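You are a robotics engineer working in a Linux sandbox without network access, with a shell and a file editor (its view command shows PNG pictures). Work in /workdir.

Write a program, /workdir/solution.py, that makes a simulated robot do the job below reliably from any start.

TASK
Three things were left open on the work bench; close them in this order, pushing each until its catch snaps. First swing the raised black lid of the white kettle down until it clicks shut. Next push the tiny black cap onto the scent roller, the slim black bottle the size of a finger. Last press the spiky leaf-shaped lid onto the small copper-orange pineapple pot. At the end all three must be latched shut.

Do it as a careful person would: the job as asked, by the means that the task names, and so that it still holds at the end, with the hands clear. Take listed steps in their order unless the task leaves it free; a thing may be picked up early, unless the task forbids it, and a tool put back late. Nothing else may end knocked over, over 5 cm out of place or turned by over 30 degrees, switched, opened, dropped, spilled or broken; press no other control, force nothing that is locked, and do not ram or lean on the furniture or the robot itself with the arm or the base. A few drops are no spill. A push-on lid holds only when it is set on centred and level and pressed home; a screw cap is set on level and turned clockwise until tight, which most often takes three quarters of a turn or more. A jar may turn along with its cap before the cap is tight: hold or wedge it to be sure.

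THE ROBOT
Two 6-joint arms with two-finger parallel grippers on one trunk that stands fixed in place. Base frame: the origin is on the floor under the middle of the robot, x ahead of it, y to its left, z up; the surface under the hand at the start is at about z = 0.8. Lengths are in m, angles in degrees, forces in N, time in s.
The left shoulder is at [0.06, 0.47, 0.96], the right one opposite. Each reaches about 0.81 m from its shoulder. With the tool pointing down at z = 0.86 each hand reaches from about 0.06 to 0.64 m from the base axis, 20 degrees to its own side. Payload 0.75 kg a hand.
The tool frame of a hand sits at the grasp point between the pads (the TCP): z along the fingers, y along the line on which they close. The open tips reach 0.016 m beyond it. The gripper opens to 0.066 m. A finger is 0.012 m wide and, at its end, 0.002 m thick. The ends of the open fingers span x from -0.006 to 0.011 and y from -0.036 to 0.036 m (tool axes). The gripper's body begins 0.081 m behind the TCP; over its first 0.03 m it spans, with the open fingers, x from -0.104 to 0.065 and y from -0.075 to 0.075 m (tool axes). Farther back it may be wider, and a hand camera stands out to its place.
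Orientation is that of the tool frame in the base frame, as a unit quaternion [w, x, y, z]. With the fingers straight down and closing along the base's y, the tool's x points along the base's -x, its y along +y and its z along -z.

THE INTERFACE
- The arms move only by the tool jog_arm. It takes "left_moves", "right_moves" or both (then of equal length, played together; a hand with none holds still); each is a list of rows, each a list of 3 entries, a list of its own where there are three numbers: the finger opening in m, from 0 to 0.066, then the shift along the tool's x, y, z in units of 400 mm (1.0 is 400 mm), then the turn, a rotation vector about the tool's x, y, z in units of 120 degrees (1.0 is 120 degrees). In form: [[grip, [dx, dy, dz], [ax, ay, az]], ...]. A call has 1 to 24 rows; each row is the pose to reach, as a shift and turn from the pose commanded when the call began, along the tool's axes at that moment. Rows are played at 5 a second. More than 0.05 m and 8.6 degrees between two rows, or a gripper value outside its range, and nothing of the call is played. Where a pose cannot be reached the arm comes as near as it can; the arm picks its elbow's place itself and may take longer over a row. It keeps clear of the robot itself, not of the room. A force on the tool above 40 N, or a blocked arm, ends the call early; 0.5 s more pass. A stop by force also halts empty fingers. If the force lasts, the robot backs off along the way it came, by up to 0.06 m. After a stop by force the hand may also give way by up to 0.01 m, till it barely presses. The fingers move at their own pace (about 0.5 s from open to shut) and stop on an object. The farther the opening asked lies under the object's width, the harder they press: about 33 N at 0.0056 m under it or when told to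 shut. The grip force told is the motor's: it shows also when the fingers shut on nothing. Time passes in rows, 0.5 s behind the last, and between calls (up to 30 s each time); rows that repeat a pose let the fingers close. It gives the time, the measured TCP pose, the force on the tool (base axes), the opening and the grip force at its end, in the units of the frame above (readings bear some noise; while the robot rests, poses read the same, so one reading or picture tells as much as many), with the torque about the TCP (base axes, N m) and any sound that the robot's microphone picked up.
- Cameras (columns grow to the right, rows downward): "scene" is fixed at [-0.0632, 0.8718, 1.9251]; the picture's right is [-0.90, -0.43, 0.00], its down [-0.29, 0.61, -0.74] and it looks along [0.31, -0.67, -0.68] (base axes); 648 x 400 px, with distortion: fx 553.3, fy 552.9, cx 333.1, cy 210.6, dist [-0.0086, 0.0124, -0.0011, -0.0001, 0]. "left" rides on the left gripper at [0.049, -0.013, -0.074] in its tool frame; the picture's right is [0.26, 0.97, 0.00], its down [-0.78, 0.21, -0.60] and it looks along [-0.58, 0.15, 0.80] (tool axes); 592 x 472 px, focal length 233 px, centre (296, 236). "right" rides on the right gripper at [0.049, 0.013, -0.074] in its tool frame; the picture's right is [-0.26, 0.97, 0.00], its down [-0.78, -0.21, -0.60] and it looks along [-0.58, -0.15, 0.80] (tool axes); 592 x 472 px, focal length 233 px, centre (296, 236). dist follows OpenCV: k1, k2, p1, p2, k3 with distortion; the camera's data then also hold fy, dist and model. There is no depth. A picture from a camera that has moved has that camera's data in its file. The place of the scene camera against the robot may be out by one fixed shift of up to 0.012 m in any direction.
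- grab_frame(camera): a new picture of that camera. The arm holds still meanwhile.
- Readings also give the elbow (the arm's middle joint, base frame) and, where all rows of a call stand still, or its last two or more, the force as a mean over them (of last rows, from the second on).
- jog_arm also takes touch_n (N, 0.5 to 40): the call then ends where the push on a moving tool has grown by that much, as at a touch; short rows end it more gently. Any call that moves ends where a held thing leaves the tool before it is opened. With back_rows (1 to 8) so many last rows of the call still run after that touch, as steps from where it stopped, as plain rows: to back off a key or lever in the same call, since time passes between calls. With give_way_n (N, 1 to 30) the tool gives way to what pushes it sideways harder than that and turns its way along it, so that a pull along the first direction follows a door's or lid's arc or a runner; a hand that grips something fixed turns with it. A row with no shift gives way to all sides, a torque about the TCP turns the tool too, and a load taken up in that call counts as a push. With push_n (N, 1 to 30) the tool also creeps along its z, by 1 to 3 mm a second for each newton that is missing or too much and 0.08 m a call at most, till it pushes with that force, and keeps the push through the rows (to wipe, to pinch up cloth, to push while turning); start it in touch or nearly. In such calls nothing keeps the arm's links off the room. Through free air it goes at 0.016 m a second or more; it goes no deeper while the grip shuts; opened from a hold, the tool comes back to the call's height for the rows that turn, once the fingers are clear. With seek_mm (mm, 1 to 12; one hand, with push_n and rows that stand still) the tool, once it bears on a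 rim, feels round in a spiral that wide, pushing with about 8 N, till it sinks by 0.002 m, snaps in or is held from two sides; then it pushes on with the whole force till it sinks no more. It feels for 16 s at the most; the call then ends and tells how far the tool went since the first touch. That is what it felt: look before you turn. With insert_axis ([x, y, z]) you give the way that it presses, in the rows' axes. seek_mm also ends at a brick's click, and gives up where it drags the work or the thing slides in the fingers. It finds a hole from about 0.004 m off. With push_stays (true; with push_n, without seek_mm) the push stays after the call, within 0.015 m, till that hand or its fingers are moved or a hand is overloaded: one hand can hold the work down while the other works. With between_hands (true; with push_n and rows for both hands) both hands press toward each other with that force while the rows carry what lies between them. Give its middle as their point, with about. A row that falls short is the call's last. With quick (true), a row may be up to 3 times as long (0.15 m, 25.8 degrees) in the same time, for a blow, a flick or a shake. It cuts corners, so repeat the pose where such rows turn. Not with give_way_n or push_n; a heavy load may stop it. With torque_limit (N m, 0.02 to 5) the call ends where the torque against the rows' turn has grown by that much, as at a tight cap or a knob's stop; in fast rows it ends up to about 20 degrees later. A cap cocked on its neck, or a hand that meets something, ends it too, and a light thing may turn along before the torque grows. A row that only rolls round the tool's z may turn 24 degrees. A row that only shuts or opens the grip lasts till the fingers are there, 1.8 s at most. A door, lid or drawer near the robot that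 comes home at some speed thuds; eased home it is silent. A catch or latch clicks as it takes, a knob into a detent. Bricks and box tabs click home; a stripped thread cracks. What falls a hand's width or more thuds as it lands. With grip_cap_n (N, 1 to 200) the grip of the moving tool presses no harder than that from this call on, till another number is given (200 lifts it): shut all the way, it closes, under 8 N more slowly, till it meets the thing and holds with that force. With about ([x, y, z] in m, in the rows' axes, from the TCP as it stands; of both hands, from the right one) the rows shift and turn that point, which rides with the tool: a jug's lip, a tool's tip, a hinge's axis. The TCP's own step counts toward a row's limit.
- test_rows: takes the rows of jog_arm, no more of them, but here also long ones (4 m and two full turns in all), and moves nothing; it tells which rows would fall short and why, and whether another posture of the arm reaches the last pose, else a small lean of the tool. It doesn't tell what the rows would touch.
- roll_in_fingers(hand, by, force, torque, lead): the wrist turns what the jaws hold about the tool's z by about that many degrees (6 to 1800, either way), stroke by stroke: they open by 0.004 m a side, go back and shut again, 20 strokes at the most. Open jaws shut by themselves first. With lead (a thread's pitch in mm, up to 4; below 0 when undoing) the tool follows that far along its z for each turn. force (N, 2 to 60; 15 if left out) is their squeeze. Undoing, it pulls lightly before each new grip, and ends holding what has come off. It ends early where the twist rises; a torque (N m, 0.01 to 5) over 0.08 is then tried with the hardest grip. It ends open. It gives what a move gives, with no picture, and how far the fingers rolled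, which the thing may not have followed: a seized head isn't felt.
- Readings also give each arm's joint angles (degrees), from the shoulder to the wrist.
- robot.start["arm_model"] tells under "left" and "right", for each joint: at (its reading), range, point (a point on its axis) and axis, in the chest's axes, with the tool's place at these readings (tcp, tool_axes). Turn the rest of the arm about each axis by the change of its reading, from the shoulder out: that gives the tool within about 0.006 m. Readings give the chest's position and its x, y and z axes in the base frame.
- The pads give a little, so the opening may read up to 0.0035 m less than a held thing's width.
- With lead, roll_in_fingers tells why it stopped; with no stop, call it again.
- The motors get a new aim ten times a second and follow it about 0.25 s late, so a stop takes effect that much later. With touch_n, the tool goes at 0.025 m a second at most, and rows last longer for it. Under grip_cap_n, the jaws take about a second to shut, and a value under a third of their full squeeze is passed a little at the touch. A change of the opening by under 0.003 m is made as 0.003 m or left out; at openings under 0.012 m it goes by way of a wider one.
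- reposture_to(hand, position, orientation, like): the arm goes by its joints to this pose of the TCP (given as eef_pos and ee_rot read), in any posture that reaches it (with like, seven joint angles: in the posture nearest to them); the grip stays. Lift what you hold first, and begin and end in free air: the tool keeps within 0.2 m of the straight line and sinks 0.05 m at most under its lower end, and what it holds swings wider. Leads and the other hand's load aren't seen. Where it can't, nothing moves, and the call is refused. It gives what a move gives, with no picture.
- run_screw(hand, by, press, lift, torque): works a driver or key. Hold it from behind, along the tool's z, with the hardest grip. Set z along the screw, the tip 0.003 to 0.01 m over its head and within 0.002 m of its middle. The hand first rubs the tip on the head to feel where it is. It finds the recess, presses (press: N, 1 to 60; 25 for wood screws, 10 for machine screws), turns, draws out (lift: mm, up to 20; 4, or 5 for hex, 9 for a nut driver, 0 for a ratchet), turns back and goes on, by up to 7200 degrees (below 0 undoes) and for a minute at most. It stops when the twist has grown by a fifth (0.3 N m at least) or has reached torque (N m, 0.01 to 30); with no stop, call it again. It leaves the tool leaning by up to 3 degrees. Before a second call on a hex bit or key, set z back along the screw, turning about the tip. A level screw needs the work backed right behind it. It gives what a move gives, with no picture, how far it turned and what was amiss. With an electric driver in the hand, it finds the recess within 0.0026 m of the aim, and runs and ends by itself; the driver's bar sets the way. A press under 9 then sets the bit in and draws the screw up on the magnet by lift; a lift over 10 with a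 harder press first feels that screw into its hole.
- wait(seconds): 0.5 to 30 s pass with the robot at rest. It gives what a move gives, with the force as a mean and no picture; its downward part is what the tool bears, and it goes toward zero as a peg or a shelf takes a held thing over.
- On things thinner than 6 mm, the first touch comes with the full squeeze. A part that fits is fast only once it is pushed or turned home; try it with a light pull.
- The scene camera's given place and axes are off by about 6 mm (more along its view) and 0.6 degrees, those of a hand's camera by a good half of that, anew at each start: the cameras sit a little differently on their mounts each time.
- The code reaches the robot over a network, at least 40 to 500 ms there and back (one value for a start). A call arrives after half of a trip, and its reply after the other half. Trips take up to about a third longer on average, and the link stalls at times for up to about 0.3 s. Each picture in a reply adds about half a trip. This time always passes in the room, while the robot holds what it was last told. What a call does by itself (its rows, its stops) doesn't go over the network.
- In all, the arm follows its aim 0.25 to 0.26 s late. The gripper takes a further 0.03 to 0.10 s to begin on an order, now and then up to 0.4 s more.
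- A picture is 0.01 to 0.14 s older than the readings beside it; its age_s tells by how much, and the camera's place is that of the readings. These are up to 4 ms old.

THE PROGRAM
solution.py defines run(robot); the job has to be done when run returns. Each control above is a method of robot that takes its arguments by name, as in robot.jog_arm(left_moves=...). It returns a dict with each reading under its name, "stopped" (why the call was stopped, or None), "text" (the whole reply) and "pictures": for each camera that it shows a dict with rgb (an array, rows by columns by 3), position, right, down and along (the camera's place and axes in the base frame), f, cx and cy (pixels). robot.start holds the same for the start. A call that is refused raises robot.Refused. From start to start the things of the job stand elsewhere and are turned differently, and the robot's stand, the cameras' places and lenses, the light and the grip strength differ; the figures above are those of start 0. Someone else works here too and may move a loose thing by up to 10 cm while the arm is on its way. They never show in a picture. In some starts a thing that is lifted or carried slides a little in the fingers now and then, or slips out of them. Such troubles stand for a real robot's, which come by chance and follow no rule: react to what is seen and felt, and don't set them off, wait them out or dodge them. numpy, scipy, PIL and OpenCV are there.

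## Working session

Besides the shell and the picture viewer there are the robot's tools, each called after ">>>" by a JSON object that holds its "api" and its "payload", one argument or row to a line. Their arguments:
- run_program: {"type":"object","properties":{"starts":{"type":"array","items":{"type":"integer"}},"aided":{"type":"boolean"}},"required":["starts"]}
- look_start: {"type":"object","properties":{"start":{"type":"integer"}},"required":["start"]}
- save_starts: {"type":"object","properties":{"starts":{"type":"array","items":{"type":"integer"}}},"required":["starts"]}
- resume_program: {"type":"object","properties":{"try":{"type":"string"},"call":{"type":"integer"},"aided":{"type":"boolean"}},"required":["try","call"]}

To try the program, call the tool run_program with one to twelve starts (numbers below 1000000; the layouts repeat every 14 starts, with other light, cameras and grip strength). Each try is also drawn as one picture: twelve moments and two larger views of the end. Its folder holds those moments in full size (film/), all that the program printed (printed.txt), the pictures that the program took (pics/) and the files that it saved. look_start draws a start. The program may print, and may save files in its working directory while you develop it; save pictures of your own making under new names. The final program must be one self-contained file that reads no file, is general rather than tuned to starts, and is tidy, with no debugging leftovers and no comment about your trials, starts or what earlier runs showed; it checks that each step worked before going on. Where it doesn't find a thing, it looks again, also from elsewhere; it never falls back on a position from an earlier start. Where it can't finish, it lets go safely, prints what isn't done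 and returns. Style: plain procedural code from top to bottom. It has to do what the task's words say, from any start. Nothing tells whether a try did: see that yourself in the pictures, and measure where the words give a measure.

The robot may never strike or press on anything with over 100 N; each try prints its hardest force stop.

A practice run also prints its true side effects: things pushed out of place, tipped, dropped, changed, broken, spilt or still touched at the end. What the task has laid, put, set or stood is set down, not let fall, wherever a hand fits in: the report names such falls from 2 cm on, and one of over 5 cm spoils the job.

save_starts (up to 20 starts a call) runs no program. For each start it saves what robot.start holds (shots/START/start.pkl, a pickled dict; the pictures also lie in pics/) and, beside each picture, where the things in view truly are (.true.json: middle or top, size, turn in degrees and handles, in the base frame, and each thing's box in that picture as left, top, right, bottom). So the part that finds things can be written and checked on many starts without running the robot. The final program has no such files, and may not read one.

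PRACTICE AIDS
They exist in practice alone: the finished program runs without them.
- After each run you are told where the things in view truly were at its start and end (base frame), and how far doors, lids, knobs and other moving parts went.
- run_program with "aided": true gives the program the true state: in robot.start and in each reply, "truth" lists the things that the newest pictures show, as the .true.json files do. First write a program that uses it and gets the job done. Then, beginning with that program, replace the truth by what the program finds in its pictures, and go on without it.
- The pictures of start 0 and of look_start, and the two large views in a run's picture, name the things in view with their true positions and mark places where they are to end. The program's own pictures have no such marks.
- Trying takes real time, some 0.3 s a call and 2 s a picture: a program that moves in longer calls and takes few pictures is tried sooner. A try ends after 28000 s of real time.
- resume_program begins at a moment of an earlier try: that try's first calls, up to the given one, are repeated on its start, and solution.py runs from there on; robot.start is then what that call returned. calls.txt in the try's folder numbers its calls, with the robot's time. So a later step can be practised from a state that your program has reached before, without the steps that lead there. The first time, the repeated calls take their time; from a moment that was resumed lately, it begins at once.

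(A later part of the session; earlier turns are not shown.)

```bash
cd /workdir; cat src/20_grain.py src/30_fit.py
```

```text
# ---------------------------------------------------------------- locating a camera by the wood grain

def make_view(pic):
    """A picture with its camera, its colours against the bench's, and where bare wood shows."""
    R = squared_up(np.column_stack([pic['right'], pic['down'], pic['along']]))
    K = np.array([[pic['f'], 0, pic['cx'] - 0.5], [0, pic.get('fy', pic['f']), pic['cy'] - 0.5], [0, 0, 1.0]])
    rgb = np.asarray(pic['rgb'])[:, :, :3]
    lg = np.log(cv2.GaussianBlur(rgb.astype(np.float32), (0, 0), 0.8) + 8)
    tone = np.dstack([lg[..., 1], lg[..., 0] - lg[..., 1], lg[..., 1] - lg[..., 2]])
    some = tone[::4, ::4].reshape(-1, 3)
    some = some[(some[:, 0] > 4.4) & (some[:, 1] > 0.04) & (some[:, 1] < 0.4) & (some[:, 2] > 0.15) & (some[:, 2] < 0.6)]
    tone -= np.median(some, axis=0) if len(some) > 50 else np.float32([5.2, 0.18, 0.3])
    wood = (tone[..., 0] > -0.6) & (abs(tone[..., 1]) < 0.13) & (tone[..., 2] > -0.14) & (tone[..., 2] < 0.35)
    wood = cv2.morphologyEx(wood.astype(np.uint8), cv2.MORPH_CLOSE, np.ones((5, 5), np.uint8))
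    wood = cv2.erode(wood, np.ones((9, 9), np.uint8))
    black = (tone[..., 0] < -0.7) & (tone[..., 1] < 0.2)
    white = (tone[..., 0] > -0.6) & (abs(tone[..., 1] + 0.1) < 0.12) & (abs(tone[..., 2] + 0.29) < 0.16)
    c = np.array(pic['position'], float)
    return dict(rgb=rgb, tone=tone, grey=np.log(rgb.sum(axis=2, dtype=np.float32) + 20), wood=wood, black=black,
                white=white, copper=tone[..., 1] > 0.25, K=K, c=c, R=R, read_c=c.copy(), read_R=R)


def project(view, pts):
    q = (np.asarray(pts) - view['c']) @ view['R'] @ view['K'].T
    return q[..., :2] / np.maximum(q[..., 2:], 1e-4)


def rays(view, px):
    """Directions of pixels in the camera's own axes."""
    px = np.asarray(px, float)
    return np.concatenate([px, np.ones(px.shape[:-1] + (1,))], axis=-1) @ np.linalg.inv(view['K']).T


def on_level(view, px, z=BENCH):
    d = rays(view, px) @ view['R'].T
    return view['c'] + d * ((z - view['c'][2]) / np.minimum(d[..., 2:], -1e-3))


def grain_map(view, corner, res, n):
    """The wood grain of a view as seen from straight above, and where it is valid."""
    G = np.array([[res, 0, corner[0] - view['c'][0]], [0, res, corner[1] - view['c'][1]], [0, 0, BENCH - view['c'][2]]])
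    H = view['K'] @ view['R'].T @ G
    height = view['c'][2] - BENCH
    shrink = res * view['K'][0, 0] / height
    grey = cv2.GaussianBlur(view['grey'], (0, 0), 0.4 * shrink) if shrink > 1.5 else view['grey']
    img = cv2.warpPerspective(grey, H, (n, n), flags=cv2.INTER_LINEAR | cv2.WARP_INVERSE_MAP, borderMode=cv2.BORDER_REPLICATE)
    ok = cv2.warpPerspective(view['wood'], H, (n, n), flags=cv2.INTER_NEAREST | cv2.WARP_INVERSE_MAP).astype(np.float32)
    k = np.arange(n, dtype=np.float32)
    ok *= (k[None] * res + G[0, 2]) ** 2 + (k[:, None] * res + G[1, 2]) ** 2 < min(2.3 * height, 0.42) ** 2
    ok *= H[2, 0] * k[None] + H[2, 1] * k[:, None] + H[2, 2] > 0
    fine = cv2.GaussianBlur(img * ok, (0, 0), 1.1) / (cv2.GaussianBlur(ok, (0, 0), 1.1) + 1e-6)
    broad = cv2.GaussianBlur(img * ok, (0, 0), 3.5) / (cv2.GaussianBlur(ok, (0, 0), 3.5) + 1e-6)
    return np.clip(fine - broad, -0.08, 0.08) * ok, ok


def match_grain(a, b, search, coarse=1.0):
    """Spots of the bench found in both views: rays in a, rays in b, and each spot's weight matrix."""
    ha, hb = a['c'][2] - BENCH, b['c'][2] - BENCH
    low = a if ha < hb else b
    res = coarse * 1.15 * max(ha, hb) / a['K'][0, 0]
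    n = int(np.clip(3.6 * min(ha, hb, 0.22) / res, 100, 520))
    corner = low['c'][:2] + low['R'][:2, 2] * min(ha, hb, 0.16) * 0.9 - res * n / 2
    A, ok_a = grain_map(a, corner, res, n)
    B, ok_b = grain_map(b, corner, res, n)
    half = 14
    cover = cv2.blur(ok_a * ok_b, (2 * half + 1, 2 * half + 1))
    gx, gy = cv2.Sobel(A, -1, 1, 0) / 8, cv2.Sobel(A, -1, 0, 1) / 8
    stride = int(np.clip(np.sqrt((cover > 0.95).sum() / 160), 10, 30))
    at, to, weight = [], [], []
    for y in range(half + search, n - half - search, stride):
        for x in range(half + search, n - half - search, stride):
            if cover[y, x] < 0.95:
                continue
            box = np.s_[y - half:y + half + 1, x - half:x + half + 1]
            wide = B[y - half - search:y + half + search + 1, x - half - search:x + half + search + 1]
            _, score, _, (i, j) = cv2.minMaxLoc(cv2.matchTemplate(wide, A[box], cv2.TM_CCORR_NORMED))
            if score < 0.65:
                continue
            tile = A[box].ravel()
            g = np.column_stack([gx[box].ravel(), gy[box].ravel()])
            G = g.T @ g + 1e-9 * np.eye(2)
            p = np.array([x + i - search, y + j - search], float)
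            for _ in range(2):
                other = cv2.getRectSubPix(B, (2 * half + 1, 2 * half + 1), (float(p[0]), float(p[1]))).ravel()
                diff = tile - other * np.sqrt(tile @ tile / (other @ other + 1e-12))
                p += np.clip(np.linalg.solve(G, g.T @ diff), -1, 1)
            val, vec = np.linalg.eigh(G)
            sigma = np.sqrt(0.08 ** 2 + 25 * np.mean(diff ** 2) / np.maximum(val, 1e-9))
            at.append((x, y))
            to.append(p)
            weight.append(vec.T / sigma[:, None] / res * (ha + hb))
    if len(at) < 8:
        return None
    spots = [np.column_stack([corner + np.array(p) * res, np.full(len(p), BENCH)]) for p in (at, to)]
    return dict(a=a, b=b, ra=(spots[0] - a['c']) @ a['R'], rb=(spots[1] - b['c']) @ b['R'], W=np.array(weight))


def bench_hits(view, r):
    """Where rays meet the bench, and how that changes with the camera's shift and turn."""
    d = r @ view['R'].T
    v = d * ((BENCH - view['c'][2]) / d[:, 2:])
    P = np.zeros((len(d), 2, 3))
    P[:, 0, 0] = P[:, 1, 1] = 1
    P[:, :, 2] = -d[:, :2] / d[:, 2:]
    return view['c'][:2] + v[:, :2], np.concatenate([P, np.cross(v[:, None], P)], axis=2)


def link_errors(link):
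    a, b = link['a'], link['b']
    (pa, Ja), (pb, Jb) = bench_hits(a, link['ra']), bench_hits(b, link['rb'])
    height = a['c'][2] + b['c'][2] - 2 * BENCH
    W = link['W'] / height
    e = np.einsum('nij,nj->ni', W, pa - pb)
    Ja, Jb = W @ Ja, -W @ Jb
    Ja[:, :, 2] -= e / height
    Jb[:, :, 2] -= e / height
    return e, Ja, Jb


def expected_camera(arm, view):
    """The camera pose that the calibrated arm gives for a view, and its derivative by the arm's errors."""
    p, R, R0, J = true_tool(arm, view['q'], view['p_read'])
    lever = R @ (R0.T @ (view['read_c'] - view['p_read']) + arm['errors'][8:11])
    D = np.zeros((6, 14))
    D[:, :8] = np.vstack([J[:3] + np.cross(J[3:].T, lever).T, J[3:]])
    D[:3, 8:11] = D[3:, 11:] = R
    return p + lever, R @ turn(arm['errors'][11:]) @ R0.T @ view['read_R'], D


def adjust(arm, views, links, slack, scales, calibrate=False):
    """Move the views' cameras till the matched spots agree; with `calibrate`, fit the arm's errors too."""
    slot = {id(view): 14 + 6 * i for i, view in enumerate(views)}
    stiff = np.repeat(1 / np.square(slack), 3)
    for scale in scales:
        H, g = np.zeros((14 + 6 * len(views),) * 2), np.zeros(14 + 6 * len(views))
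        H[:14, :14] = np.diag(1 / ERROR_SPREAD ** 2)
        g[:14] = arm['errors'] / ERROR_SPREAD ** 2
        for view in views:
            c, R, D = expected_camera(arm, view)
            J = np.zeros((6, len(g)))
            J[:, :14], J[:, slot[id(view)]:slot[id(view)] + 6] = -D, np.eye(6)
            miss = np.r_[view['c'] - c, turn_of(view['R'] @ R.T)]
            H += J.T * stiff @ J
            g += J.T * stiff @ miss
        for link in links:
            e, Ja, Jb = link_errors(link)
            w = 1 / np.sqrt(1 + (e ** 2).sum(axis=1) / scale ** 2)
            link['good'] = int(((e ** 2).sum(axis=1) < 9).sum())
            parts = [(slot[id(view)], (J * w[:, None, None]).reshape(-1, 6))
                     for view, J in ((link['a'], Ja), (link['b'], Jb)) if id(view) in slot]
            for i, Ji in parts:
                g[i:i + 6] += Ji.T @ (e * w[:, None]).ravel()
                for j, Jj in parts:
                    H[i:i + 6, j:j + 6] += Ji.T @ Jj
        first = 0 if calibrate else 14
        step = np.r_[np.zeros(first), -np.linalg.solve(H[first:, first:], g[first:])]
        arm['errors'] = arm['errors'] + step[:14]
        for view, move in zip(views, step[14:].reshape(-1, 6)):
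            view['c'], view['R'] = view['c'] + move[:3], turn(move[3:]) @ view['R']


def likeness(a, b):
    """Small where two views show the same part of the bench at a like scale."""
    ha, hb = a['c'][2] - BENCH, b['c'][2] - BENCH
    apart = np.linalg.norm(a['c'][:2] + a['R'][:2, 2] * ha - b['c'][:2] - b['R'][:2, 2] * hb)
    return abs(np.log(ha / hb)) + apart / max(ha, hb)


def covered(view, points):
    """The pixels that the convex hull of the points covers."""
    mask = np.zeros(view['black'].shape, np.uint8)
    corners = np.round(np.clip(project(view, points), -1e4, 1e4) * 16).astype(np.int32)
    return cv2.fillConvexPoly(mask, cv2.convexHull(corners), 1, shift=4).view(bool)


def finger_corners(side, opening):
    return np.array([[(x, side * (opening / 2 + y), z) for x in (low, high) for y in (0, thick)]
                     for z, low, high, thick in FINGER])


def behind_fingers(arm, view):
    p, R = tool_pose(arm)
    corners = [p + finger_corners(side, arm['width']) @ R.T for side in (-1, 1)]
    mask = np.any([covered(view, finger[k:k + 2].reshape(-1, 3)) for finger in corners for k in range(len(FINGER) - 1)], axis=0)
    if arm['held']:
        mask |= covered(view, surface(held_pose(arm)))
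    return cv2.dilate(mask.astype(np.uint8), np.ones((7, 7), np.uint8)).astype(bool)


def look(arm, learn=False):
    """A picture of the hand's camera at its true pose; with `learn` it also refines the calibration."""
    view = make_view(arm['robot'].grab_frame(camera=arm['hand'])['pictures'][arm['hand']])
    arm['p_read'] = view['read_c'] - forward(arm, arm['q'])[1] @ arm['mount']
    view['q'], view['p_read'] = arm['q'], arm['p_read']
    view['c'], view['R'], _ = expected_camera(arm, view)
    view['hidden'] = behind_fingers(arm, view)
    if not learn:
        return view
    near = sorted(arm['views'], key=lambda other: likeness(view, other))
    links = []
    for search, coarse, count in ((9, 1.6, 2), (3, 1.0, 3)):
        links = [link for link in (match_grain(view, other, search, coarse) for other in near[:count]) if link]
        adjust(arm, [view], links, (0.006, 0.03), (30, 15, 8, 4, 2, 2))
    links = [link for link in links if link['good'] >= max(20, 0.25 * len(link['W']))]
    if links or not near:
        arm['views'].append(view)
        arm['links'] += links
        adjust(arm, arm['views'], arm['links'], (0.0003, 0.0006), (8, 3, 2), calibrate=True)
    else:
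        view['c'], view['R'], _ = expected_camera(arm, view)
    return view


# ---------------------------------------------------------------- fitting outlines

def ring(radius, z, n=36):
    angle = np.arange(n) * 2 * np.pi / n
    return np.column_stack([radius * np.cos(angle), radius * np.sin(angle), np.broadcast_to(z, n)])


def solid(profile):
    return np.vstack([ring(radius, z) for radius, z in profile])


def outline(view, p, R, points, convex):
    """Points along a part's outline, in the thing's own axes, with their pixels and outward normals."""
    px = project(view, p + points @ R.T)
    if convex:
        order = cv2.convexHull(px.astype(np.float32), returnPoints=False)[:, 0]
        points, px = points[order], px[order]
    if cv2.contourArea(px.astype(np.float32), oriented=True) < 0:
        points, px = points[::-1], px[::-1]
    side = np.roll(px, -1, axis=0) - px
    length = np.linalg.norm(side, axis=1) + 1e-9
    ends = np.cumsum(length)
    n = int(np.clip(ends[-1] / 1.5, 12, 200))
    way = (np.arange(n) + 0.5) * ends[-1] / n
    k = np.searchsorted(ends, way)
    share = (1 - (ends[k] - way) / length[k])[:, None]
    normal = np.column_stack([side[k, 1], -side[k, 0]]) / length[k, None]
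    return points[k] + share * (np.roll(points, -1, axis=0) - points)[k], px[k] + share * side[k], normal


def sample(image, px):
    px = px.astype(np.float32)
    return cv2.remap(image, px[..., 0], px[..., 1], cv2.INTER_LINEAR, borderMode=cv2.BORDER_REPLICATE)


def find_edges(view, px, normal, reach, kind):
    """How far along each normal an edge of that kind lies, and whether there is one."""
    steps = np.arange(-reach - 3, reach + 3.1, 0.5)
    lines = px[:, None] + normal[:, None] * steps[None, :, None]
    colour = sample(view['rgb'], lines).astype(np.float32)
    change = colour[:, 7:-3] + colour[:, 6:-4] - colour[:, 4:-6] - colour[:, 3:-7]
    tone = sample(view['tone'], lines)
    inner, outer = tone[:, 1:-9], tone[:, 9:-1]
    if kind == 'black':
        rise = change @ np.float32([0.4, 0.4, 0.2])
        fits = (inner[..., 0] < -0.5) & (outer[..., 0] > inner[..., 0] + 0.4)
    elif kind == 'hollow':
        rise = change @ np.float32([0.5, 0.5, 0.0])
        fits = (inner[..., 0] < -0.7) & (outer[..., 0] > inner[..., 0] + 0.3)
    elif kind == 'copper':
        rise = np.linalg.norm(change, axis=2)
        fits = (inner[..., 1] > outer[..., 1] + 0.12) & (outer[..., 1] < 0.2) & (outer[..., 0] > -0.9)
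    else:
        face = np.median(sample(view['tone'], (0.6 * px + 0.4 * px.mean(axis=0))[None])[0], axis=0)
        unlike = np.linalg.norm(tone - face, axis=2)
        rise = np.linalg.norm(change, axis=2)
        fits = (unlike[:, 1:-9] < 0.35) & (unlike[:, 9:-1] > unlike[:, 1:-9] + 0.1)
    rows = np.arange(len(px))
    k = np.argmax(np.where(fits, rise, -1)[:, 1:-1], axis=1) + 1
    before, peak, after = rise[rows, k - 1], rise[rows, k], rise[rows, k + 1]
    offset = steps[k + 5] + 0.25 * (before - after) / np.minimum(before - 2 * peak + after, -1e-3)
    h, w = view['rgb'].shape[:2]
    inside = (px[:, 0] > 3) & (px[:, 0] < w - 4) & (px[:, 1] > 3) & (px[:, 1] < h - 4)
    return offset, fits[rows, k] & (peak >= before) & (peak >= after) & (peak > 12) & inside


def shape_of(name):
    """A thing's outlines as (points, convex, kind of edge), with its foot at the origin."""
    if name in ('cap', 'roller'):
        return [(solid(PROFILE[name]), True, 'black')]
    if name == 'pot':
        return [(ring(0.0086, 0.0658), True, 'hollow'), (solid(PROFILE[name]), True, 'copper')]
    return [(ring(np.tile([0.025, 0.0178], 8), 0.0458, 16), False, 'face'),
            (solid([(0.0083, 0.0), (0.0135, 0.0065), (0.0135, 0.0075)]), True, 'copper')]


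def fit_thing(views, thing, stiffness, pivot=0.0, reaches=(6, 4, 3, 2, 2)):
    """Fit a thing's pose to its outlines in the views.

    `stiffness` (6 x 6) holds it near its present pose, turning about the point `pivot` up its axis.
    The result's 'seen' gives, for each part, the share of the outline that lies on an edge.
    """
    R = thing['R']
    start = centre = thing['p'] + R[:, 2] * pivot
    parts = shape_of(thing['name'])
    for reach in reaches:
        H, g = stiffness.copy(), stiffness @ np.r_[start - centre, turn_of(thing['R'] @ R.T)]
        seen = np.zeros(len(parts))
        for view in views:
            for k, (points, convex, kind) in enumerate(parts):
                spots, px, normal = outline(view, centre - R[:, 2] * pivot, R, points, convex)
                offset, ok = find_edges(view, px, normal, reach, kind)
                arms = (spots - UP * pivot) @ R.T
                slope = np.column_stack([((project(view, centre + arms + d) - project(view, centre + arms - d)) * normal).sum(axis=1)
                                         for d in np.eye(3) * 1e-4]) / 2e-4
                J = np.hstack([slope, np.cross(arms, slope)])
                weight = ok / (1 + (offset / (0.25 * reach)) ** 2) ** (1 if reach > 2 else 2)
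                weight = weight * (0.1 if thing['name'] == 'pot' and kind == 'copper' else 1.0)
                H += J.T * weight @ J
                g += J.T * weight @ offset
                seen[k] += np.mean(ok & (np.abs(offset) < 1.0)) / len(views)
        step = np.linalg.solve(H, g)
        centre, R = centre + step[:3], turn(step[3:]) @ R
    return dict(thing, p=centre - R[:, 2] * pivot, R=R, seen=seen)


def fit_standing(views, thing, reaches=(8, 6, 4, 3, 2, 2)):
    """Fit a thing that stands upright on the bench."""
    stiffness = np.diag(1 / np.square([0.02, 0.02, 1e-5, 1e-4, 1e-4, 0.3 if thing['name'] == 'lid' else 1e-4]))
    spins = np.radians([0, 15, 30]) if thing['name'] == 'lid' else [0]
    fits = [fit_thing(views, dict(thing, R=turn(UP * spin) @ thing['R']), stiffness, 0.0, reaches) for spin in spins]
    return max(fits, key=lambda fit: fit['seen'][0])
```

```bash
cd /workdir; cat src/40_find.py src/50_plan.py src/60_look.py src/70_kettle.py; cat dev/wrap.py dev/sum.sh dev/tp.sh dev/ed.py dev/rp.py
```

```text
# ---------------------------------------------------------------- finding things

def patch_labels(view, colour):
    """The patches of a colour, each with a number of its own."""
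    if colour + ' labels' not in view:
        mask = cv2.dilate(np.uint8(view[colour] & ~view['hidden']), cv2.getStructuringElement(cv2.MORPH_CROSS, (3, 3)))
        view[colour + ' labels'] = cv2.connectedComponentsWithStats(mask)[1:]
    return view[colour + ' labels']


def surface(thing):
    return thing['p'] + solid(PROFILE[thing['name']]) @ thing['R'].T


def overlap(view, thing):
    """How well a thing's silhouette agrees with the patch it lies on, and what share of it is in sight."""
    points = surface(thing)
    inside = covered(view, points) & ~view['hidden'] & ~view['white']
    if not inside.any():
        return 0.0, 0.0
    labels = patch_labels(view, COLOUR[thing['name']])[0]
    number = np.argmax(np.bincount(labels[inside], minlength=2)[1:]) + 1
    patch = covered(view, 3 * points - 2 * points.mean(axis=0)) & (labels == number) & ~view['white']
    share = np.count_nonzero(inside & patch) / np.count_nonzero(inside | patch)
    if thing['name'] == 'roller':
        ball = covered(view, thing['p'] + ring(0.003, HEIGHT['roller']) @ thing['R'].T)
        share *= 0.8 + 0.35 * np.count_nonzero(ball & view['white']) / max(np.count_nonzero(ball), 1)
    area = cv2.contourArea(cv2.convexHull(project(view, points).astype(np.float32)))
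    return share, min(np.count_nonzero(inside) / max(area, 1), 1)


def agreement(views, thing):
    share, in_sight = np.transpose([overlap(view, thing) for view in views])
    return share @ in_sight ** 2 / (np.sum(in_sight ** 2) + 0.1)


def patches(view, colour):
    """Middles of the patches of a colour that lie on bare wood."""
    labels, stats, middles = patch_labels(view, colour)
    found = []
    for (x, y, w, h, area), middle in zip(stats[1:], middles[1:]):
        around = np.s_[max(y - 14, 0):y + h + 14, max(x - 14, 0):x + w + 14]
        if area > 45 and view['wood'][around].sum() > 0.25 * (labels[around] == 0).sum():
            found.append(middle)
    return found


def placed_at(view, middle, name, R):
    """A thing with these axes resting on the bench, so that its silhouette has its middle at that pixel."""
    thing = dict(name=name, p=np.zeros(3), R=R)
    points = surface(thing)
    level = BENCH + points[:, 2].mean() - points[:, 2].min() + (PROFILE[name][0][1] if R[2, 2] > 0.9 else 0)
    thing['p'] = on_level(view, middle, level) - points.mean(axis=0)
    for _ in range(2):
        sums = cv2.moments(np.uint8(covered(view, surface(thing)) & ~view['hidden'] & ~view['white']), True)
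        if sums['m00']:
            drawn = np.array([sums['m10'], sums['m01']]) / sums['m00']
            thing['p'] = thing['p'] + on_level(view, middle, level) - on_level(view, drawn, level)
    return thing


def spot(views, name):
    """Where the views show a small thing standing on the bench, or None."""
    best = None
    alike = [other for other in COLOUR if COLOUR[other] == COLOUR[name]]
    for view in views:
        for middle in patches(view, COLOUR[name]):
            guesses = [placed_at(view, middle, other, np.eye(3)) for other in alike]
            if overlap(view, guesses[alike.index(name)])[0] < 0.55:
                continue
            guess = max((dict(guess, score=agreement(views, guess)) for guess in guesses), key=lambda g: g['score'])
            if guess['name'] == name and guess['score'] > (best['score'] if best else 0.58):
                best = guess
    return best


def spot_kettle_body(views):
    """The place where the views show most of a white body of the kettle's shape."""
    feet = np.mgrid[0.3:0.7:0.008, -0.15:0.75:0.008, BENCH:BENCH:1j].reshape(3, -1).T
    body = np.vstack([ring(radius, z, 12) for radius, z in PROFILE['kettle']])
    votes = count = 0
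    for view in views:
        px = np.clip(project(view, feet[:, None] + body), -9, 9999).astype(np.float32)
        worth = np.float32((2 * view['white'] + 1.2 * view['black'] - 1) * ~view['hidden'])
        votes = votes + cv2.remap(worth, px, None, cv2.INTER_LINEAR).sum(axis=1)
        count = count + cv2.remap(np.float32(~view['hidden']), px, None, cv2.INTER_LINEAR).sum(axis=1)
    score = votes / (count + 0.3 * len(body))
    return feet[np.argmax(score)]


def on_lid(kettle, points, angle):
    """Where points that ride on the kettle's lid lie when it stands open by `angle` degrees."""
    return kettle['p'] + (np.asarray(points) @ turn([0, -np.radians(angle), 0]).T + HINGE) @ kettle['R'].T


def kettle_misfit(state, views):
    """Pixels that speak against a kettle at x, y (mm), heading and lid angle (degrees), less those for it."""
    kettle = kettle_at(state)
    disc = np.minimum(solid([(0.0575, -0.0045), (0.0575, -0.0005), (0.03, 0.004)]) + [0.0625, 0, 0], 0.102)
    knob = solid([(0.01, 0.021), (0.01, 0.026)]) + [0.075, 0, 0]
    dark_parts = [on_lid(kettle, disc, state[3]), on_lid(kettle, knob, state[3]), kettle['p'] + ring(0.055, 0.195)]
    handle = kettle['p'] + HANDLE @ kettle['R'].T
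    wrong = count = 0
    for view in views:
        body = covered(view, kettle['p'] + solid(PROFILE['kettle']))
        width = int(0.02 * view['K'][0, 0] / np.linalg.norm(handle.mean(axis=0) - view['c'])) + 1
        line = np.int32(np.clip(project(view, handle), -1e3, 1e3) * 16)
        black = cv2.polylines(np.zeros(body.shape, np.uint8), [line], False, 1, width, shift=4).view(bool)
        if (view['c'] - kettle['p']) @ kettle['R'][:, 0] > -0.03:
            black &= ~body
        for part in dark_parts:
            black |= covered(view, part)
        for region, colour in ((black, 'black'), (body & ~black, 'white')):
            count += np.count_nonzero(region & ~view['hidden'])
            wrong += np.count_nonzero(region & ~view['hidden'] & ~view[colour])
    return 2 * wrong - count, count


def kettle_at(state):
    return dict(name='kettle', p=np.r_[state[:2] / 1000, BENCH], R=turn(UP * np.radians(state[2])), angle=state[3])


def fit_kettle(views, kettle):
    """The kettle's place, heading and lid angle fitted to the views, or None if they don't show it there."""
    state = np.r_[kettle['p'][:2] * 1000, np.degrees(turn_of(kettle['R'])[2]), kettle['angle']]
    for step in (15, 6, 3):
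        options = dict(initial_simplex=state + np.eye(5, 4) * step, maxfev=80)
        state = minimize(lambda state: kettle_misfit(state, views)[0], state, method='Nelder-Mead', options=options).x
    misfit, count = kettle_misfit(state, views)
    print('kettle', state.round(1), round(misfit / max(count, 1), 2), count)  # DEV
    return kettle_at(state) if misfit < -0.5 * count - 500 else None


def spot_kettle(views):
    foot = spot_kettle_body(views)
    states = [np.r_[foot[:2] * 1000, heading, angle] for heading in range(0, 360, 15) for angle in (2, 40, 80)]
    return fit_kettle(views, kettle_at(min(states, key=lambda state: kettle_misfit(state, views)[0])))


# ---------------------------------------------------------------- choosing how to hold the hand

def finger_points(opening):
    sections = np.concatenate([finger_corners(side, opening) for side in (-1, 1)], axis=1)
    sections = np.concatenate([sections, (sections[:, [0, 1, 4, 5]] + sections[:, [2, 3, 6, 7]]) / 2], axis=1)
    return np.linspace(sections[:-1], sections[1:], 5).reshape(-1, 3)


def body_points():
    return np.vstack([np.mgrid[x0:x1:4j, -y:y:9j, z0:z1:4j].reshape(3, -1).T for x0, x1, y, z0, z1 in HAND])


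def posts(thing):
    """Upright cylinders (middle, radius, top) that enclose a thing."""
    if thing['name'] == 'kettle':
        return [((thing['p'] + thing['R'] @ [x, y, 0])[:2], radius, BENCH + top) for x, y, radius, top in KETTLE_POSTS]
    points = thing['p'] + solid(PROFILE[thing['name']] + [(0.0, HEIGHT[thing['name']])]) @ thing['R'].T
    middle = (points.min(axis=0) + points.max(axis=0))[:2] / 2
    return [(middle, np.linalg.norm(points[:, :2] - middle, axis=1).max(), points[:, 2].max())]


def obstacles(arm, *left_out):
    return [post for name, thing in arm['things'].items() if name not in left_out for post in posts(thing)]


def clearance(points, cylinders):
    return min([np.maximum(np.linalg.norm(points[:, :2] - middle, axis=1) - radius, points[:, 2] - top).min()
                for middle, radius, top in cylinders], default=1.0)


def seen_free(arm, points):
    """Which of the points some view shows against bare wood."""
    pixels = [np.clip(project(view, points[None]), -9, 9999).astype(np.float32) for view in arm['views']]
    return np.any([cv2.remap(view['wood'], px, None, cv2.INTER_NEAREST)[0] for view, px in zip(arm['views'], pixels)], axis=0)


def strain(arm, p, R):
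    """Large where the elbow is nearly stretched or the wrist is nearly straight or much twisted."""
    q = inverse(arm, p, R)
    if q is None:
        return np.inf
    return (max(68 - q[2], 0) / 8) ** 2 + (max(24 - q[4], 0) / 7) ** 2 + (q[3] / 35) ** 2 + (q[5] / 70) ** 2


def stance(arm, goal, lean, opening, cylinders):
    """The cost and the tool axes of the best heading for having the pads at a goal."""
    fingers, body = finger_points(opening), body_points()
    options = []
    for swing in range(-90, 91, 10):
        R = tool_axes(bearing(arm, goal) + np.radians(swing), lean)
        p = goal - R @ PADS
        cost = (strain(arm, p, R) + strain(arm, p + UP * 0.04, R)) / 2
        cost += (max(0.02 - clearance(p + np.vstack([fingers, body]) @ R.T, cylinders), 0) / 0.004) ** 2
        points = p + fingers @ R.T
        cost += 150 * np.mean((points[:, 2] < BENCH + 0.07) & ~seen_free(arm, points))
        options.append((cost + ((lean - 18) / 14) ** 2, R))
    return min(options, key=lambda option: option[0])


def roomy(name):
    """The opening with which the fingers go round a thing."""
    return min(GRIP_WIDTH[name] * 1.2 + 0.018, OPEN)


def seat_of(base):
    return base['p'] + UP * (HEIGHT[base['name']] - SEAT_DEPTH)


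def plan_grip(arm, top, base):
    """The lean that suits both picking up and setting on, and the tool axes for picking up."""
    lift = UP * GRIP_HEIGHT[top['name']]
    options = []
    for lean in LEANS:
        picking, R = stance(arm, top['p'] + lift, lean, roomy(top['name']), obstacles(arm, top['name']))
        setting, _ = stance(arm, seat_of(base) + lift, lean, roomy(top['name']), obstacles(arm, top['name'], base['name']))
        options.append((picking + setting, lean, R))
    print('plan', [(o[1], round(o[0], 1)) for o in options])  # DEV
    return min(options, key=lambda option: option[0])[1:]


# ---------------------------------------------------------------- looking around

def rise(arm, z):
    """Go straight up to a height, if the tool is below it."""
    if arm['aim'][0][2] < z - 0.005:
        shift_by(arm, UP * (z - arm['aim'][0][2]), pace=0.015)


def travel(arm, p, R):
    """Go to a pose, by a way farther up and back if the straight one comes too near to a known thing."""
    p0, R0 = arm['aim']
    hand = np.vstack([finger_points(OPEN), body_points()])
    cylinders = obstacles(arm)
    shares = np.linspace(0, 1, 16)
    sweep = [p0 + (p - p0) * share + hand @ (turn(turn_of(R @ R0.T) * share) @ R0).T for share in shares]
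    needed = min(0.012, clearance(sweep[0], cylinders) - 0.002, clearance(sweep[-1], cylinders) - 0.002)
    away = UP - turn(UP * bearing(arm, (p0 + p) / 2))[:, 0]
    detour = next((d for d in (0, 0.03, 0.06, 0.1) if clearance(np.vstack(sweep) + away * d, cylinders) > needed), 0.14)
    if detour:
        print('detour', detour)  # DEV
        glide(arm, p0 + away * detour)
        glide(arm, p + away * detour, R)
    glide(arm, p, R, rest=1)


def go_to_station(arm, p, lean, swing):
    move = reposture if arm['command'] is None else travel
    move(arm, np.array(p), tool_axes(bearing(arm, p) + np.radians(swing), lean))


def survey(arm, stations):
    views = []
    for station in stations:
        go_to_station(arm, *station)
        views.append(look(arm, learn=True))
    print('calibration', dg(arm['errors'][:8]), mm(arm['errors'][8:11]), len(arm['views']))  # DEV
    return views


def note_things(arm, views, names):
    """Note where the views show these things; gives the names of those found."""
    found = {name: spot(views, name) for name in names}
    print('spotted', {n: t and (mm(t['p'][:2], 0), round(t['score'], 2)) for n, t in found.items()})  # DEV
    arm['things'].update({name: thing for name, thing in found.items() if thing})
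    return [name for name, thing in found.items() if thing]


def hover(arm, p, height):
    """Look down on a place with the pads at a height above it, or from farther back where there is no room."""
    goal = np.r_[p[:2], BENCH + height]
    outward = turn(UP * bearing(arm, goal))[:, 0]
    goal = goal - outward * max((goal - arm['points'][0]) @ outward - 0.58, 0)
    for back in (0, 0.03, 0.06, 0.1, 0.15):
        place = goal + (UP - outward) * back
        cost, R = min((stance(arm, place, lean, OPEN, obstacles(arm)) for lean in (12, 20, 28, 36, 44)), key=lambda o: o[0])
        if cost < 12:
            travel(arm, place - R @ PADS, R)
            return look(arm, learn=True)
    raise RuntimeError('there is no room to look')


def confirm(arm, views, name, reaches=(8, 6, 4, 3, 2, 2)):
    """Fit a thing near its noted place; True, and the place is noted anew, if it stands there."""
    thing = fit_standing(views, arm['things'][name], reaches)
    print(' ', name, mm(thing['p'][:2]), 'moved', mm(thing['p'] - arm['things'][name]['p'])[:2], thing['seen'].round(2))  # DEV
    if thing['seen'][0] > 0.5:
        arm['things'][name] = thing
    return thing['seen'][0] > 0.5


def search(arm, name):
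    """Look for a thing round the place where it was last seen, then all over the bench."""
    if name in arm['things']:
        p = arm['things'][name]['p']
        aside = turn(UP * bearing(arm, p))[:, 1] * 0.06
        if note_things(arm, [hover(arm, p + aside * side, 0.2) for side in (-1, 1)], [name]):
            return
    for stations in (MORE_STATIONS['right'], STATIONS['right'][1:]):
        if note_things(arm, survey(arm, stations), [name]):
            return
    raise RuntimeError(f'the {name} is not seen on the bench')


def locate(arm, name):
    """Measure from close by where a thing stands, searching for it if it is not where it was seen."""
    for again in range(3):
        if again or name not in arm['things']:
            search(arm, name)
        if note_things(arm, [hover(arm, arm['things'][name]['p'], 0.16)], [name]):
            views = [hover(arm, arm['things'][name]['p'], 0.115)]
            if note_things(arm, views, [name]) and confirm(arm, views, name):
                return arm['things'][name]
    raise RuntimeError(f'the {name} cannot be made out from close by')


# ---------------------------------------------------------------- the kettle

def find_kettle(arm):
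    for stations in (STATIONS['left'], MORE_STATIONS['left']):
        kettle = spot_kettle(survey(arm, stations)[-5:])
        if kettle:
            return kettle
    raise RuntimeError('the kettle is not seen')


def inspect_kettle(arm, kettle):
    """Look down on the kettle between the open fingers and fit it again."""
    top = kettle['p'] + UP * HINGE[2]
    raised = kettle['angle'] > 15
    R = tool_axes(bearing(arm, top), 12 if raised else 6)
    arm['grip'] = OPEN
    glide(arm, top + R @ arm['mount'] * (2.2 if raised else 1.55), R, rest=1)
    kettle = fit_kettle([look(arm)], kettle)
    if kettle is None:
        raise RuntimeError('the kettle is not where it was')
    return kettle


def kettle_axes(arm, point):
    """Tool axes for touching the kettle's lid with the fingertips."""
    options = [tool_axes(bearing(arm, point), lean) for lean in (25, 32, 40, 50, 60)]
    return next((R for R in options if strain(arm, point + UP * 0.05 - R @ TIPS, R) < 1), options[-1])


def swing_lid(arm, kettle):
    """Bring the shut fingertips behind the raised lid and lead it down along its arc."""
    touch = [0.0915, 0.022, 0.012]
    R = kettle_axes(arm, on_lid(kettle, touch, 30))
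    arc = [on_lid(kettle, touch, angle) - R @ TIPS for angle in np.arange(kettle['angle'] + 22, 28, -2.5)]
    arm['grip'] = 0.0
    glide(arm, arc[0] + UP * 0.05, R)
    glide(arm, arc[0] - UP * 0.004, pace=0.012)
    arm['aim'] = (arc[-1], R)
    play(arm, [command_for(arm, p, R) for p in arc])
    shift_by(arm, UP * 0.04, pace=0.015)


def press_lid(arm, kettle):
    """Press on the front of the lowered lid with the shut fingertips."""
    front = on_lid(kettle, [0.088, 0.022, 0.0115], 0)
    arm['grip'] = 0.0
    line_up(arm, TIPS, front, kettle_axes(arm, front), 0.02)
    lower(arm, TIPS, front)
    press(arm, 24, 0.02)
    shift_by(arm, UP * 0.07, pace=0.015)


def close_kettle(arm):
    kettle = inspect_kettle(arm, find_kettle(arm))
    if kettle['angle'] > 15:
        swing_lid(arm, kettle)
        kettle = inspect_kettle(arm, dict(kettle, angle=3.0))
    if kettle['angle'] > 15:
        raise RuntimeError('the lid did not come down')
    press_lid(arm, kettle)
    after = inspect_kettle(arm, kettle)
    if after['angle'] > (15 if arm['clicked'] else kettle['angle'] - 1.8):
        raise RuntimeError('the catch did not take')
    arm['things']['kettle'] = after

# ---- development only
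import pickle, time, io, contextlib, traceback
LOG = []
class Spy:
    def __init__(s, robot):
        s.r = robot; s.start = robot.start; s.Refused = robot.Refused; s.truth = {}; s.note('start', {}, robot.start)
    def note(s, name, kw, r):
        e = dict(r); e['pictures'] = {c: {k: v for k, v in p.items() if k != 'rgb'} for c, p in r.get('pictures', {}).items()}
        for t in r.get('truth', []):
            old = s.truth.get(t['name']); s.truth[t['name']] = t
            if old and t['name'] in ('scent roller', 'roller cap', 'pineapple pot', 'pineapple lid') and (old['centre'] != t['centre'] or old['tilt'] != t['tilt']):
                print('      T', len(LOG), t['name'], t['centre'], t['tilt'])
        LOG.append((name, kw, e)); s.last = r
        odd = {k: v for k, v in r.items() if v and not k.startswith(('left_', 'right_', 'chest')) and k not in ('t', 'text', 'pictures', 'truth', 'taken', 'arm_model', 'stops so far') and 'allow' not in k}
        if odd: print('  !!', len(LOG) - 1, r.get('t'), odd)
    def __getattr__(s, name):
        def f(**kw):
            r = getattr(s.r, name)(**kw); s.note(name, kw, r); return r
        return f
def mm(v, d=1): return np.round(np.asarray(v) * 1000, d)
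def dg(v): return np.round(np.degrees(v), 1)
_run = run
def run(robot):
    np.set_printoptions(precision=4, suppress=True, linewidth=200, legacy='1.25')
    out = io.StringIO()
    try:
        with contextlib.redirect_stdout(out): _run(Spy(robot))
    finally:
        pickle.dump(LOG, open('log.pkl', 'wb')); open('dev.txt', 'w').write(out.getvalue())
        print(out.getvalue().strip().split('\n')[-1][:150])
#!/bin/bash
cd /workdir
for d in runs/$1_start*; do echo -n "${d#runs/}: "; grep -e '   in' -e 'Mishap' -e 'While' -e '!!' -e 'stance' -e SLID -e None -e detour -e sits $d/dev.txt | sed -e 's/^   in \[ *\([^]]*\)\].*/[\1]/' -e "s/.*'heard': '\(.*\)'}/\1/" -e 's/.*SLID.*change\(.*\)tilt.*/SLID\1/' -e 's/spotted//' -e 's/sits.*\] \[/s[/' | awk '{printf "%s ", $0} END{print ""}' | sed -e 's/  */ /g'; done
#!/bin/bash
cd /workdir
for d in runs/$1_start*; do echo "== ${d#runs/}"; awk '/sits/{on=1} /plan/{on=0} on' $d/dev.txt | grep -e push -e lower -e '!!' -e Mishap -e 'T .*scent' -e 'T .*pot' -e sits| sed -e "s/.*'heard': '\(.*\)'}/\1/" -e 's/ *T [0-9]* [a-z]* [a-z]* \[.*\] /t/' -e 's/sits.*\] \[\(.*\)/s[\1\n/' -e 's/lower [0-9]* \(\[[^]]*\]\).*/L\1/' -e 's/push//' -e 's/!!.*stopped.*at \([0-9]* N\).*/STOP \1/'| awk '{printf "%s ", $0} /^$/{print ""}' | tr -s ' '; done
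def sub(f,a,b):
    f='/workdir/src/'+f; s=open(f).read(); assert s.count(a)==1,(f,a,s.count(a)); open(f,'w').write(s.replace(a,b))
def fn(f,name,new):
    """replace a whole top-level function"""
    import re
    f='/workdir/src/'+f; s=open(f).read(); a=s.index('def '+name+'('); m=re.search(r'\n\n\n(def |# -)',s[a:]); b=a+m.start()+1 if m else len(s)
    open(f,'w').write(s[:a]+new.strip('\n')+'\n'+s[b:] if new.strip() else s[:a]+s[b:].lstrip('\n'))
import sys,glob,types,time; sys.path.insert(0,'/workdir/dev')
from load import load,rgb,sheet,plot,rundir,pickle
for f in sorted(glob.glob('/workdir/src/*.py')): exec(compile(open(f).read(),f,'exec'))
cv2.setNumThreads(1)
def replay(n,hand='right',learn=lambda i,k:True,upto=10**9):
    L=load(n); rb=types.SimpleNamespace(start=L[0][2]); arm=make_arm(rb,hand); V=[]
    for i,(name,kw,r) in enumerate(L[:upto]):
        if 't' in r: take_reply(arm,r)
        if name=='grab_frame' and hand in r['pictures']:
            p=r['pictures'][hand]; rb.grab_frame=lambda camera:{'pictures':{hand:dict(p,rgb=rgb(p))},'text':''}
            v=look(arm,learn(i,len(V))); v['i']=i; v['truth']={t['name']:t for t in r.get('truth',[])}; v['width']=arm['width']; v['force']=arm['force']; V.append(v)
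    return arm,V
def crop(v,centre,half=50,zoom=4,marks=()):
    x,y=np.round(centre).astype(int); im=cv2.copyMakeBorder(v['rgb'][:,:,::-1],300,300,300,300,0)
    x=int(np.clip(x,-100,700));y=int(np.clip(y,-100,570))
    im=cv2.resize(im[y+300-half:y+300+half,x+300-half:x+300+half],None,fx=zoom,fy=zoom,interpolation=cv2.INTER_CUBIC)
    for P,col in marks:
        for p in np.reshape(P,(-1,2)): cv2.circle(im,tuple(np.clip(np.round((p-[x-half,y-half]+0.5)*zoom-0.5),-9999,9999).astype(int).tolist()),1,col,-1)
    return im[::-1,::-1].copy()
def mm(v,d=1): return np.round(np.asarray(v)*1000,d)
def dg(v): return np.round(np.degrees(v),1)
np.set_printoptions(legacy='1.25')
```

```bash
cd /workdir; cut -c1-230 runs/019_start106/dev.txt | head -90; ls runs/019_start106/pics | head -80 | tr '\n' ' '
```

```text
calibration [-0.1  0.4 -4.4  2.1 -0.1 -0.   0.3 -0.8] [ 1.4  1.2 -6.6] 5
spotted {'cap': (array([ 395., -230.]), 0.79), 'roller': (array([ 478., -195.]), 0.7), 'lid': (array([ 462., -452.]), 0.86), 'pot': (array([ 498., -349.]), 0.94)}
spotted {'roller': (array([ 479., -195.]), 0.68)}
spotted {'roller': (array([ 479., -195.]), 0.79)}
  roller [ 478.7 -194.9] moved [-0.2  0. ] [0.8]
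spotted {'cap': (array([ 396., -231.]), 0.82)}
spotted {'cap': (array([ 395., -231.]), 0.85)}
  cap [ 395.3 -230.4] moved [-0.   0.1] [0.98]
plan [(10, 0.7), (14, 0.2), (18, 0.0), (22, 0.4), (26, 1.9), (30, 4.7), (35, 8.3), (40, 13.2)]
  cap [ 395.2 -230.3] moved [-0.1  0.1] [0.94]
   lower 5 [ 0.5 -0.2 -0.2] [3.3 1.1 6.8]
  cap [ 395.  -229.4] moved [-0.2  0.9] [0.99]
      T 29 roller cap [0.4, -0.22, 0.811] 0
      T 31 roller cap [0.397, -0.226, 0.891] 2
   held  [ 5.8  1.  23.3] change [-0.2  0.   0.1] [-0.  -0.4  0. ] tilt 2.3 [0.66] [0.67] w 0.0126
  stance 0.0
      T 33 roller cap [0.49, -0.187, 0.908] 1
      T 34 roller cap [0.488, -0.184, 0.883] 2
      T 35 roller cap [0.488, -0.184, 0.882] 2
   held  [ 5.7  1.  23.6] change [-0.1  0.   0.3] [-0.  -0.3 -0. ] tilt 1.2 [0.71] [0.71] w 0.0126
  roller [ 477.8 -195. ] moved [-0.8 -0.1] [0.79]
      T 36 roller cap [0.483, -0.185, 0.871] 2
      T 37 roller cap [0.482, -0.184, 0.866] 2
      T 38 roller cap [0.481, -0.183, 0.862] 2
      T 39 roller cap [0.481, -0.183, 0.861] 2
   lower 4 [-0.2  0.4  0.5] [3.1 0.8 7.5]
   in [-0.4  0.2  7. ] [3.1 0.8 7.5]
      T 40 roller cap [0.482, -0.183, 0.859] 2
   in [0.1 0.2 5.2] [2.7 0.9 6.2]
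      T 41 roller cap [0.482, -0.183, 0.856] 2
   in [0.3 0.4 2.4] [3.4 1.5 5.7]
      T 42 roller cap [0.482, -0.183, 0.855] 2
      T 43 roller cap [0.482, -0.183, 0.854] 0
  sits [ 0.4 -0.2  0. ] [0.76]
  cap [ 477.9 -194.9] moved [-0.4  0.4] [0.74]
   lower 5 [0.5 1.1 0.1] [2.7 0.8 7.2]
      T 58 roller cap [0.482, -0.183, 0.854] 1
   push 3 [-1.9 -0.2 -1.9] 6.6
      T 59 roller cap [0.482, -0.183, 0.854] 5
   push 6 [-2.3  0.7 -2.8] 11.7
      T 60 roller cap [0.481, -0.183, 0.853] 10
   push 9 [-3.4  1.9 -3.4] 15.3
      T 61 roller cap [0.48, -0.183, 0.853] 15
   push 12 [-4.2  2.5 -4. ] 20.0
      T 62 roller cap [0.48, -0.183, 0.853] 16
   push 15 [-4.6  2.7 -4.3] 24.8
      T 63 scent roller [0.482, -0.184, 0.824] 0
      T 63 roller cap [0.479, -0.182, 0.854] 27
   push 18 [-6.1  5.8 -5. ] 25.8
      T 64 scent roller [0.506, -0.198, 0.807] 90
      T 64 roller cap [0.487, -0.221, 0.811] 180
Mishap: the catch did not take
  sits [0.2 0.5 0. ] [0.01]
spotted {'roller': None}
spotted {'roller': None}
calibration [-0.2  0.7 -4.3  2.1  0.   0.3 -0.4 -0.1] [ 1.4  0.7 -7.9] 23
spotted {'roller': None}
calibration [-0.3  0.7 -4.3  2.1  0.1  0.3 -0.3 -0.1] [ 1.1  0.7 -7.5] 29
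spotted {'roller': None}
Mishap: the roller is not seen on the bench
  sits [-0.   0.2 -0. ] [0.02]
spotted {'roller': None}
spotted {'roller': None}
calibration [-0.3  0.8 -4.3  2.   0.1  0.4 -0.6  0.1] [ 1.1  0.7 -7.5] 40
spotted {'roller': None}
calibration [-0.3  0.8 -4.3  2.   0.1  0.4 -0.5  0. ] [ 1.   0.8 -7.6] 46
spotted {'roller': None}
Mishap: the roller is not seen on the bench
  sits [0.4 1.5 0. ] [0.01]
spotted {'roller': None}
spotted {'roller': None}
calibration [-0.3  0.8 -4.3  2.   0.1  0.4 -0.6  0.1] [ 1.   0.7 -7.6] 57
spotted {'roller': None}
calibration [-0.3  0.8 -4.3  2.1  0.1  0.4 -0.5  0. ] [ 0.9  0.7 -7.6] 63
spotted {'roller': None}
Mishap: the roller is not seen on the bench
spotted {'pot': (array([ 500., -350.]), 0.89)}
spotted {'pot': (array([ 501., -349.]), 0.88)}
  pot [ 500.7 -349.2] moved [0.2 0.1] [1.   0.77]
spotted {'lid': (array([ 462., -452.]), 0.81)}
spotted {'lid': (array([ 462., -452.]), 0.79)}
  lid [ 462.5 -451.7] moved [0.1 0.3] [0.84 0.14]
plan [(10, 0.7), (14, 0.2), (18, 0.0), (22, 0.2), (26, 1.2), (30, 3.7), (35, 7.6), (40, 12.1)]
  lid [ 462.8 -451.7] moved [0.3 0. ] [0.9  0.19]
   lower 5 [-0.4  0.1 -0.2] [ 3.5 -0.1  6.8]
  lid [ 461.4 -450.7] moved [-1.3  0.9] [0.92 0.32]
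   held SLID [12.   0.3 43.7] change [-1.7 -0.3  1.2] [ 0.3 -1.7 -0.2] tilt 1.5 [0.84 0.33] [0.85 0.44] w 0.0397
  stance 0.0
   held SLID [11.7  0.5 44. ] change [-0.3  0.2  0.2] [-0.3 -0.2  0.1] tilt 0.7 [0.82 0.29] [0.83 0.35] w 0.0397
  pot [ 500.4 -348.9] moved [-0.3  0.3] [1.   0.72]
000_left.json 000_left.png 000_right.json 000_right.png 000_scene.json 000_scene.png 002_right.json 002_right.png 004_right.json 004_right.png 007_right.json 007_right.png 009_right.json 009_right.png 011_right.json 011_right.png 014_right.json 014_right.png 016_right.json 016_right.png 018_right.json 018_right.png 021_right.json 021_right.png 026_right.json 026_right.png 033_right.json 033_right.png 035_right.json 035_right.png 037_right.json 037_right.png 041_right.json 041_right.png 054_right.json 054_right.png 056_right.json 056_right.png 060_right.json 060_right.png 067_right.json 067_right.png 078_right.json 078_right.png 083_right.json 083_right.png 085_right.json 085_right.png 088_right.json 088_right.png 090_right.json 090_right.png 092_right.json 092_right.png 095_right.json 095_right.png 097_right.json 097_right.png 100_right.json 100_right.png 102_right.json 102_right.png 105_right.json 105_right.png 107_right.json 107_right.png 109_right.json 109_right.png 112_right.json 112_right.png 114_right.json 114_right.png 116_right.json 116_right.png 119_right.json 119_right.png 121_right.json 121_right.png 122_right.json 122_right.png 
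```

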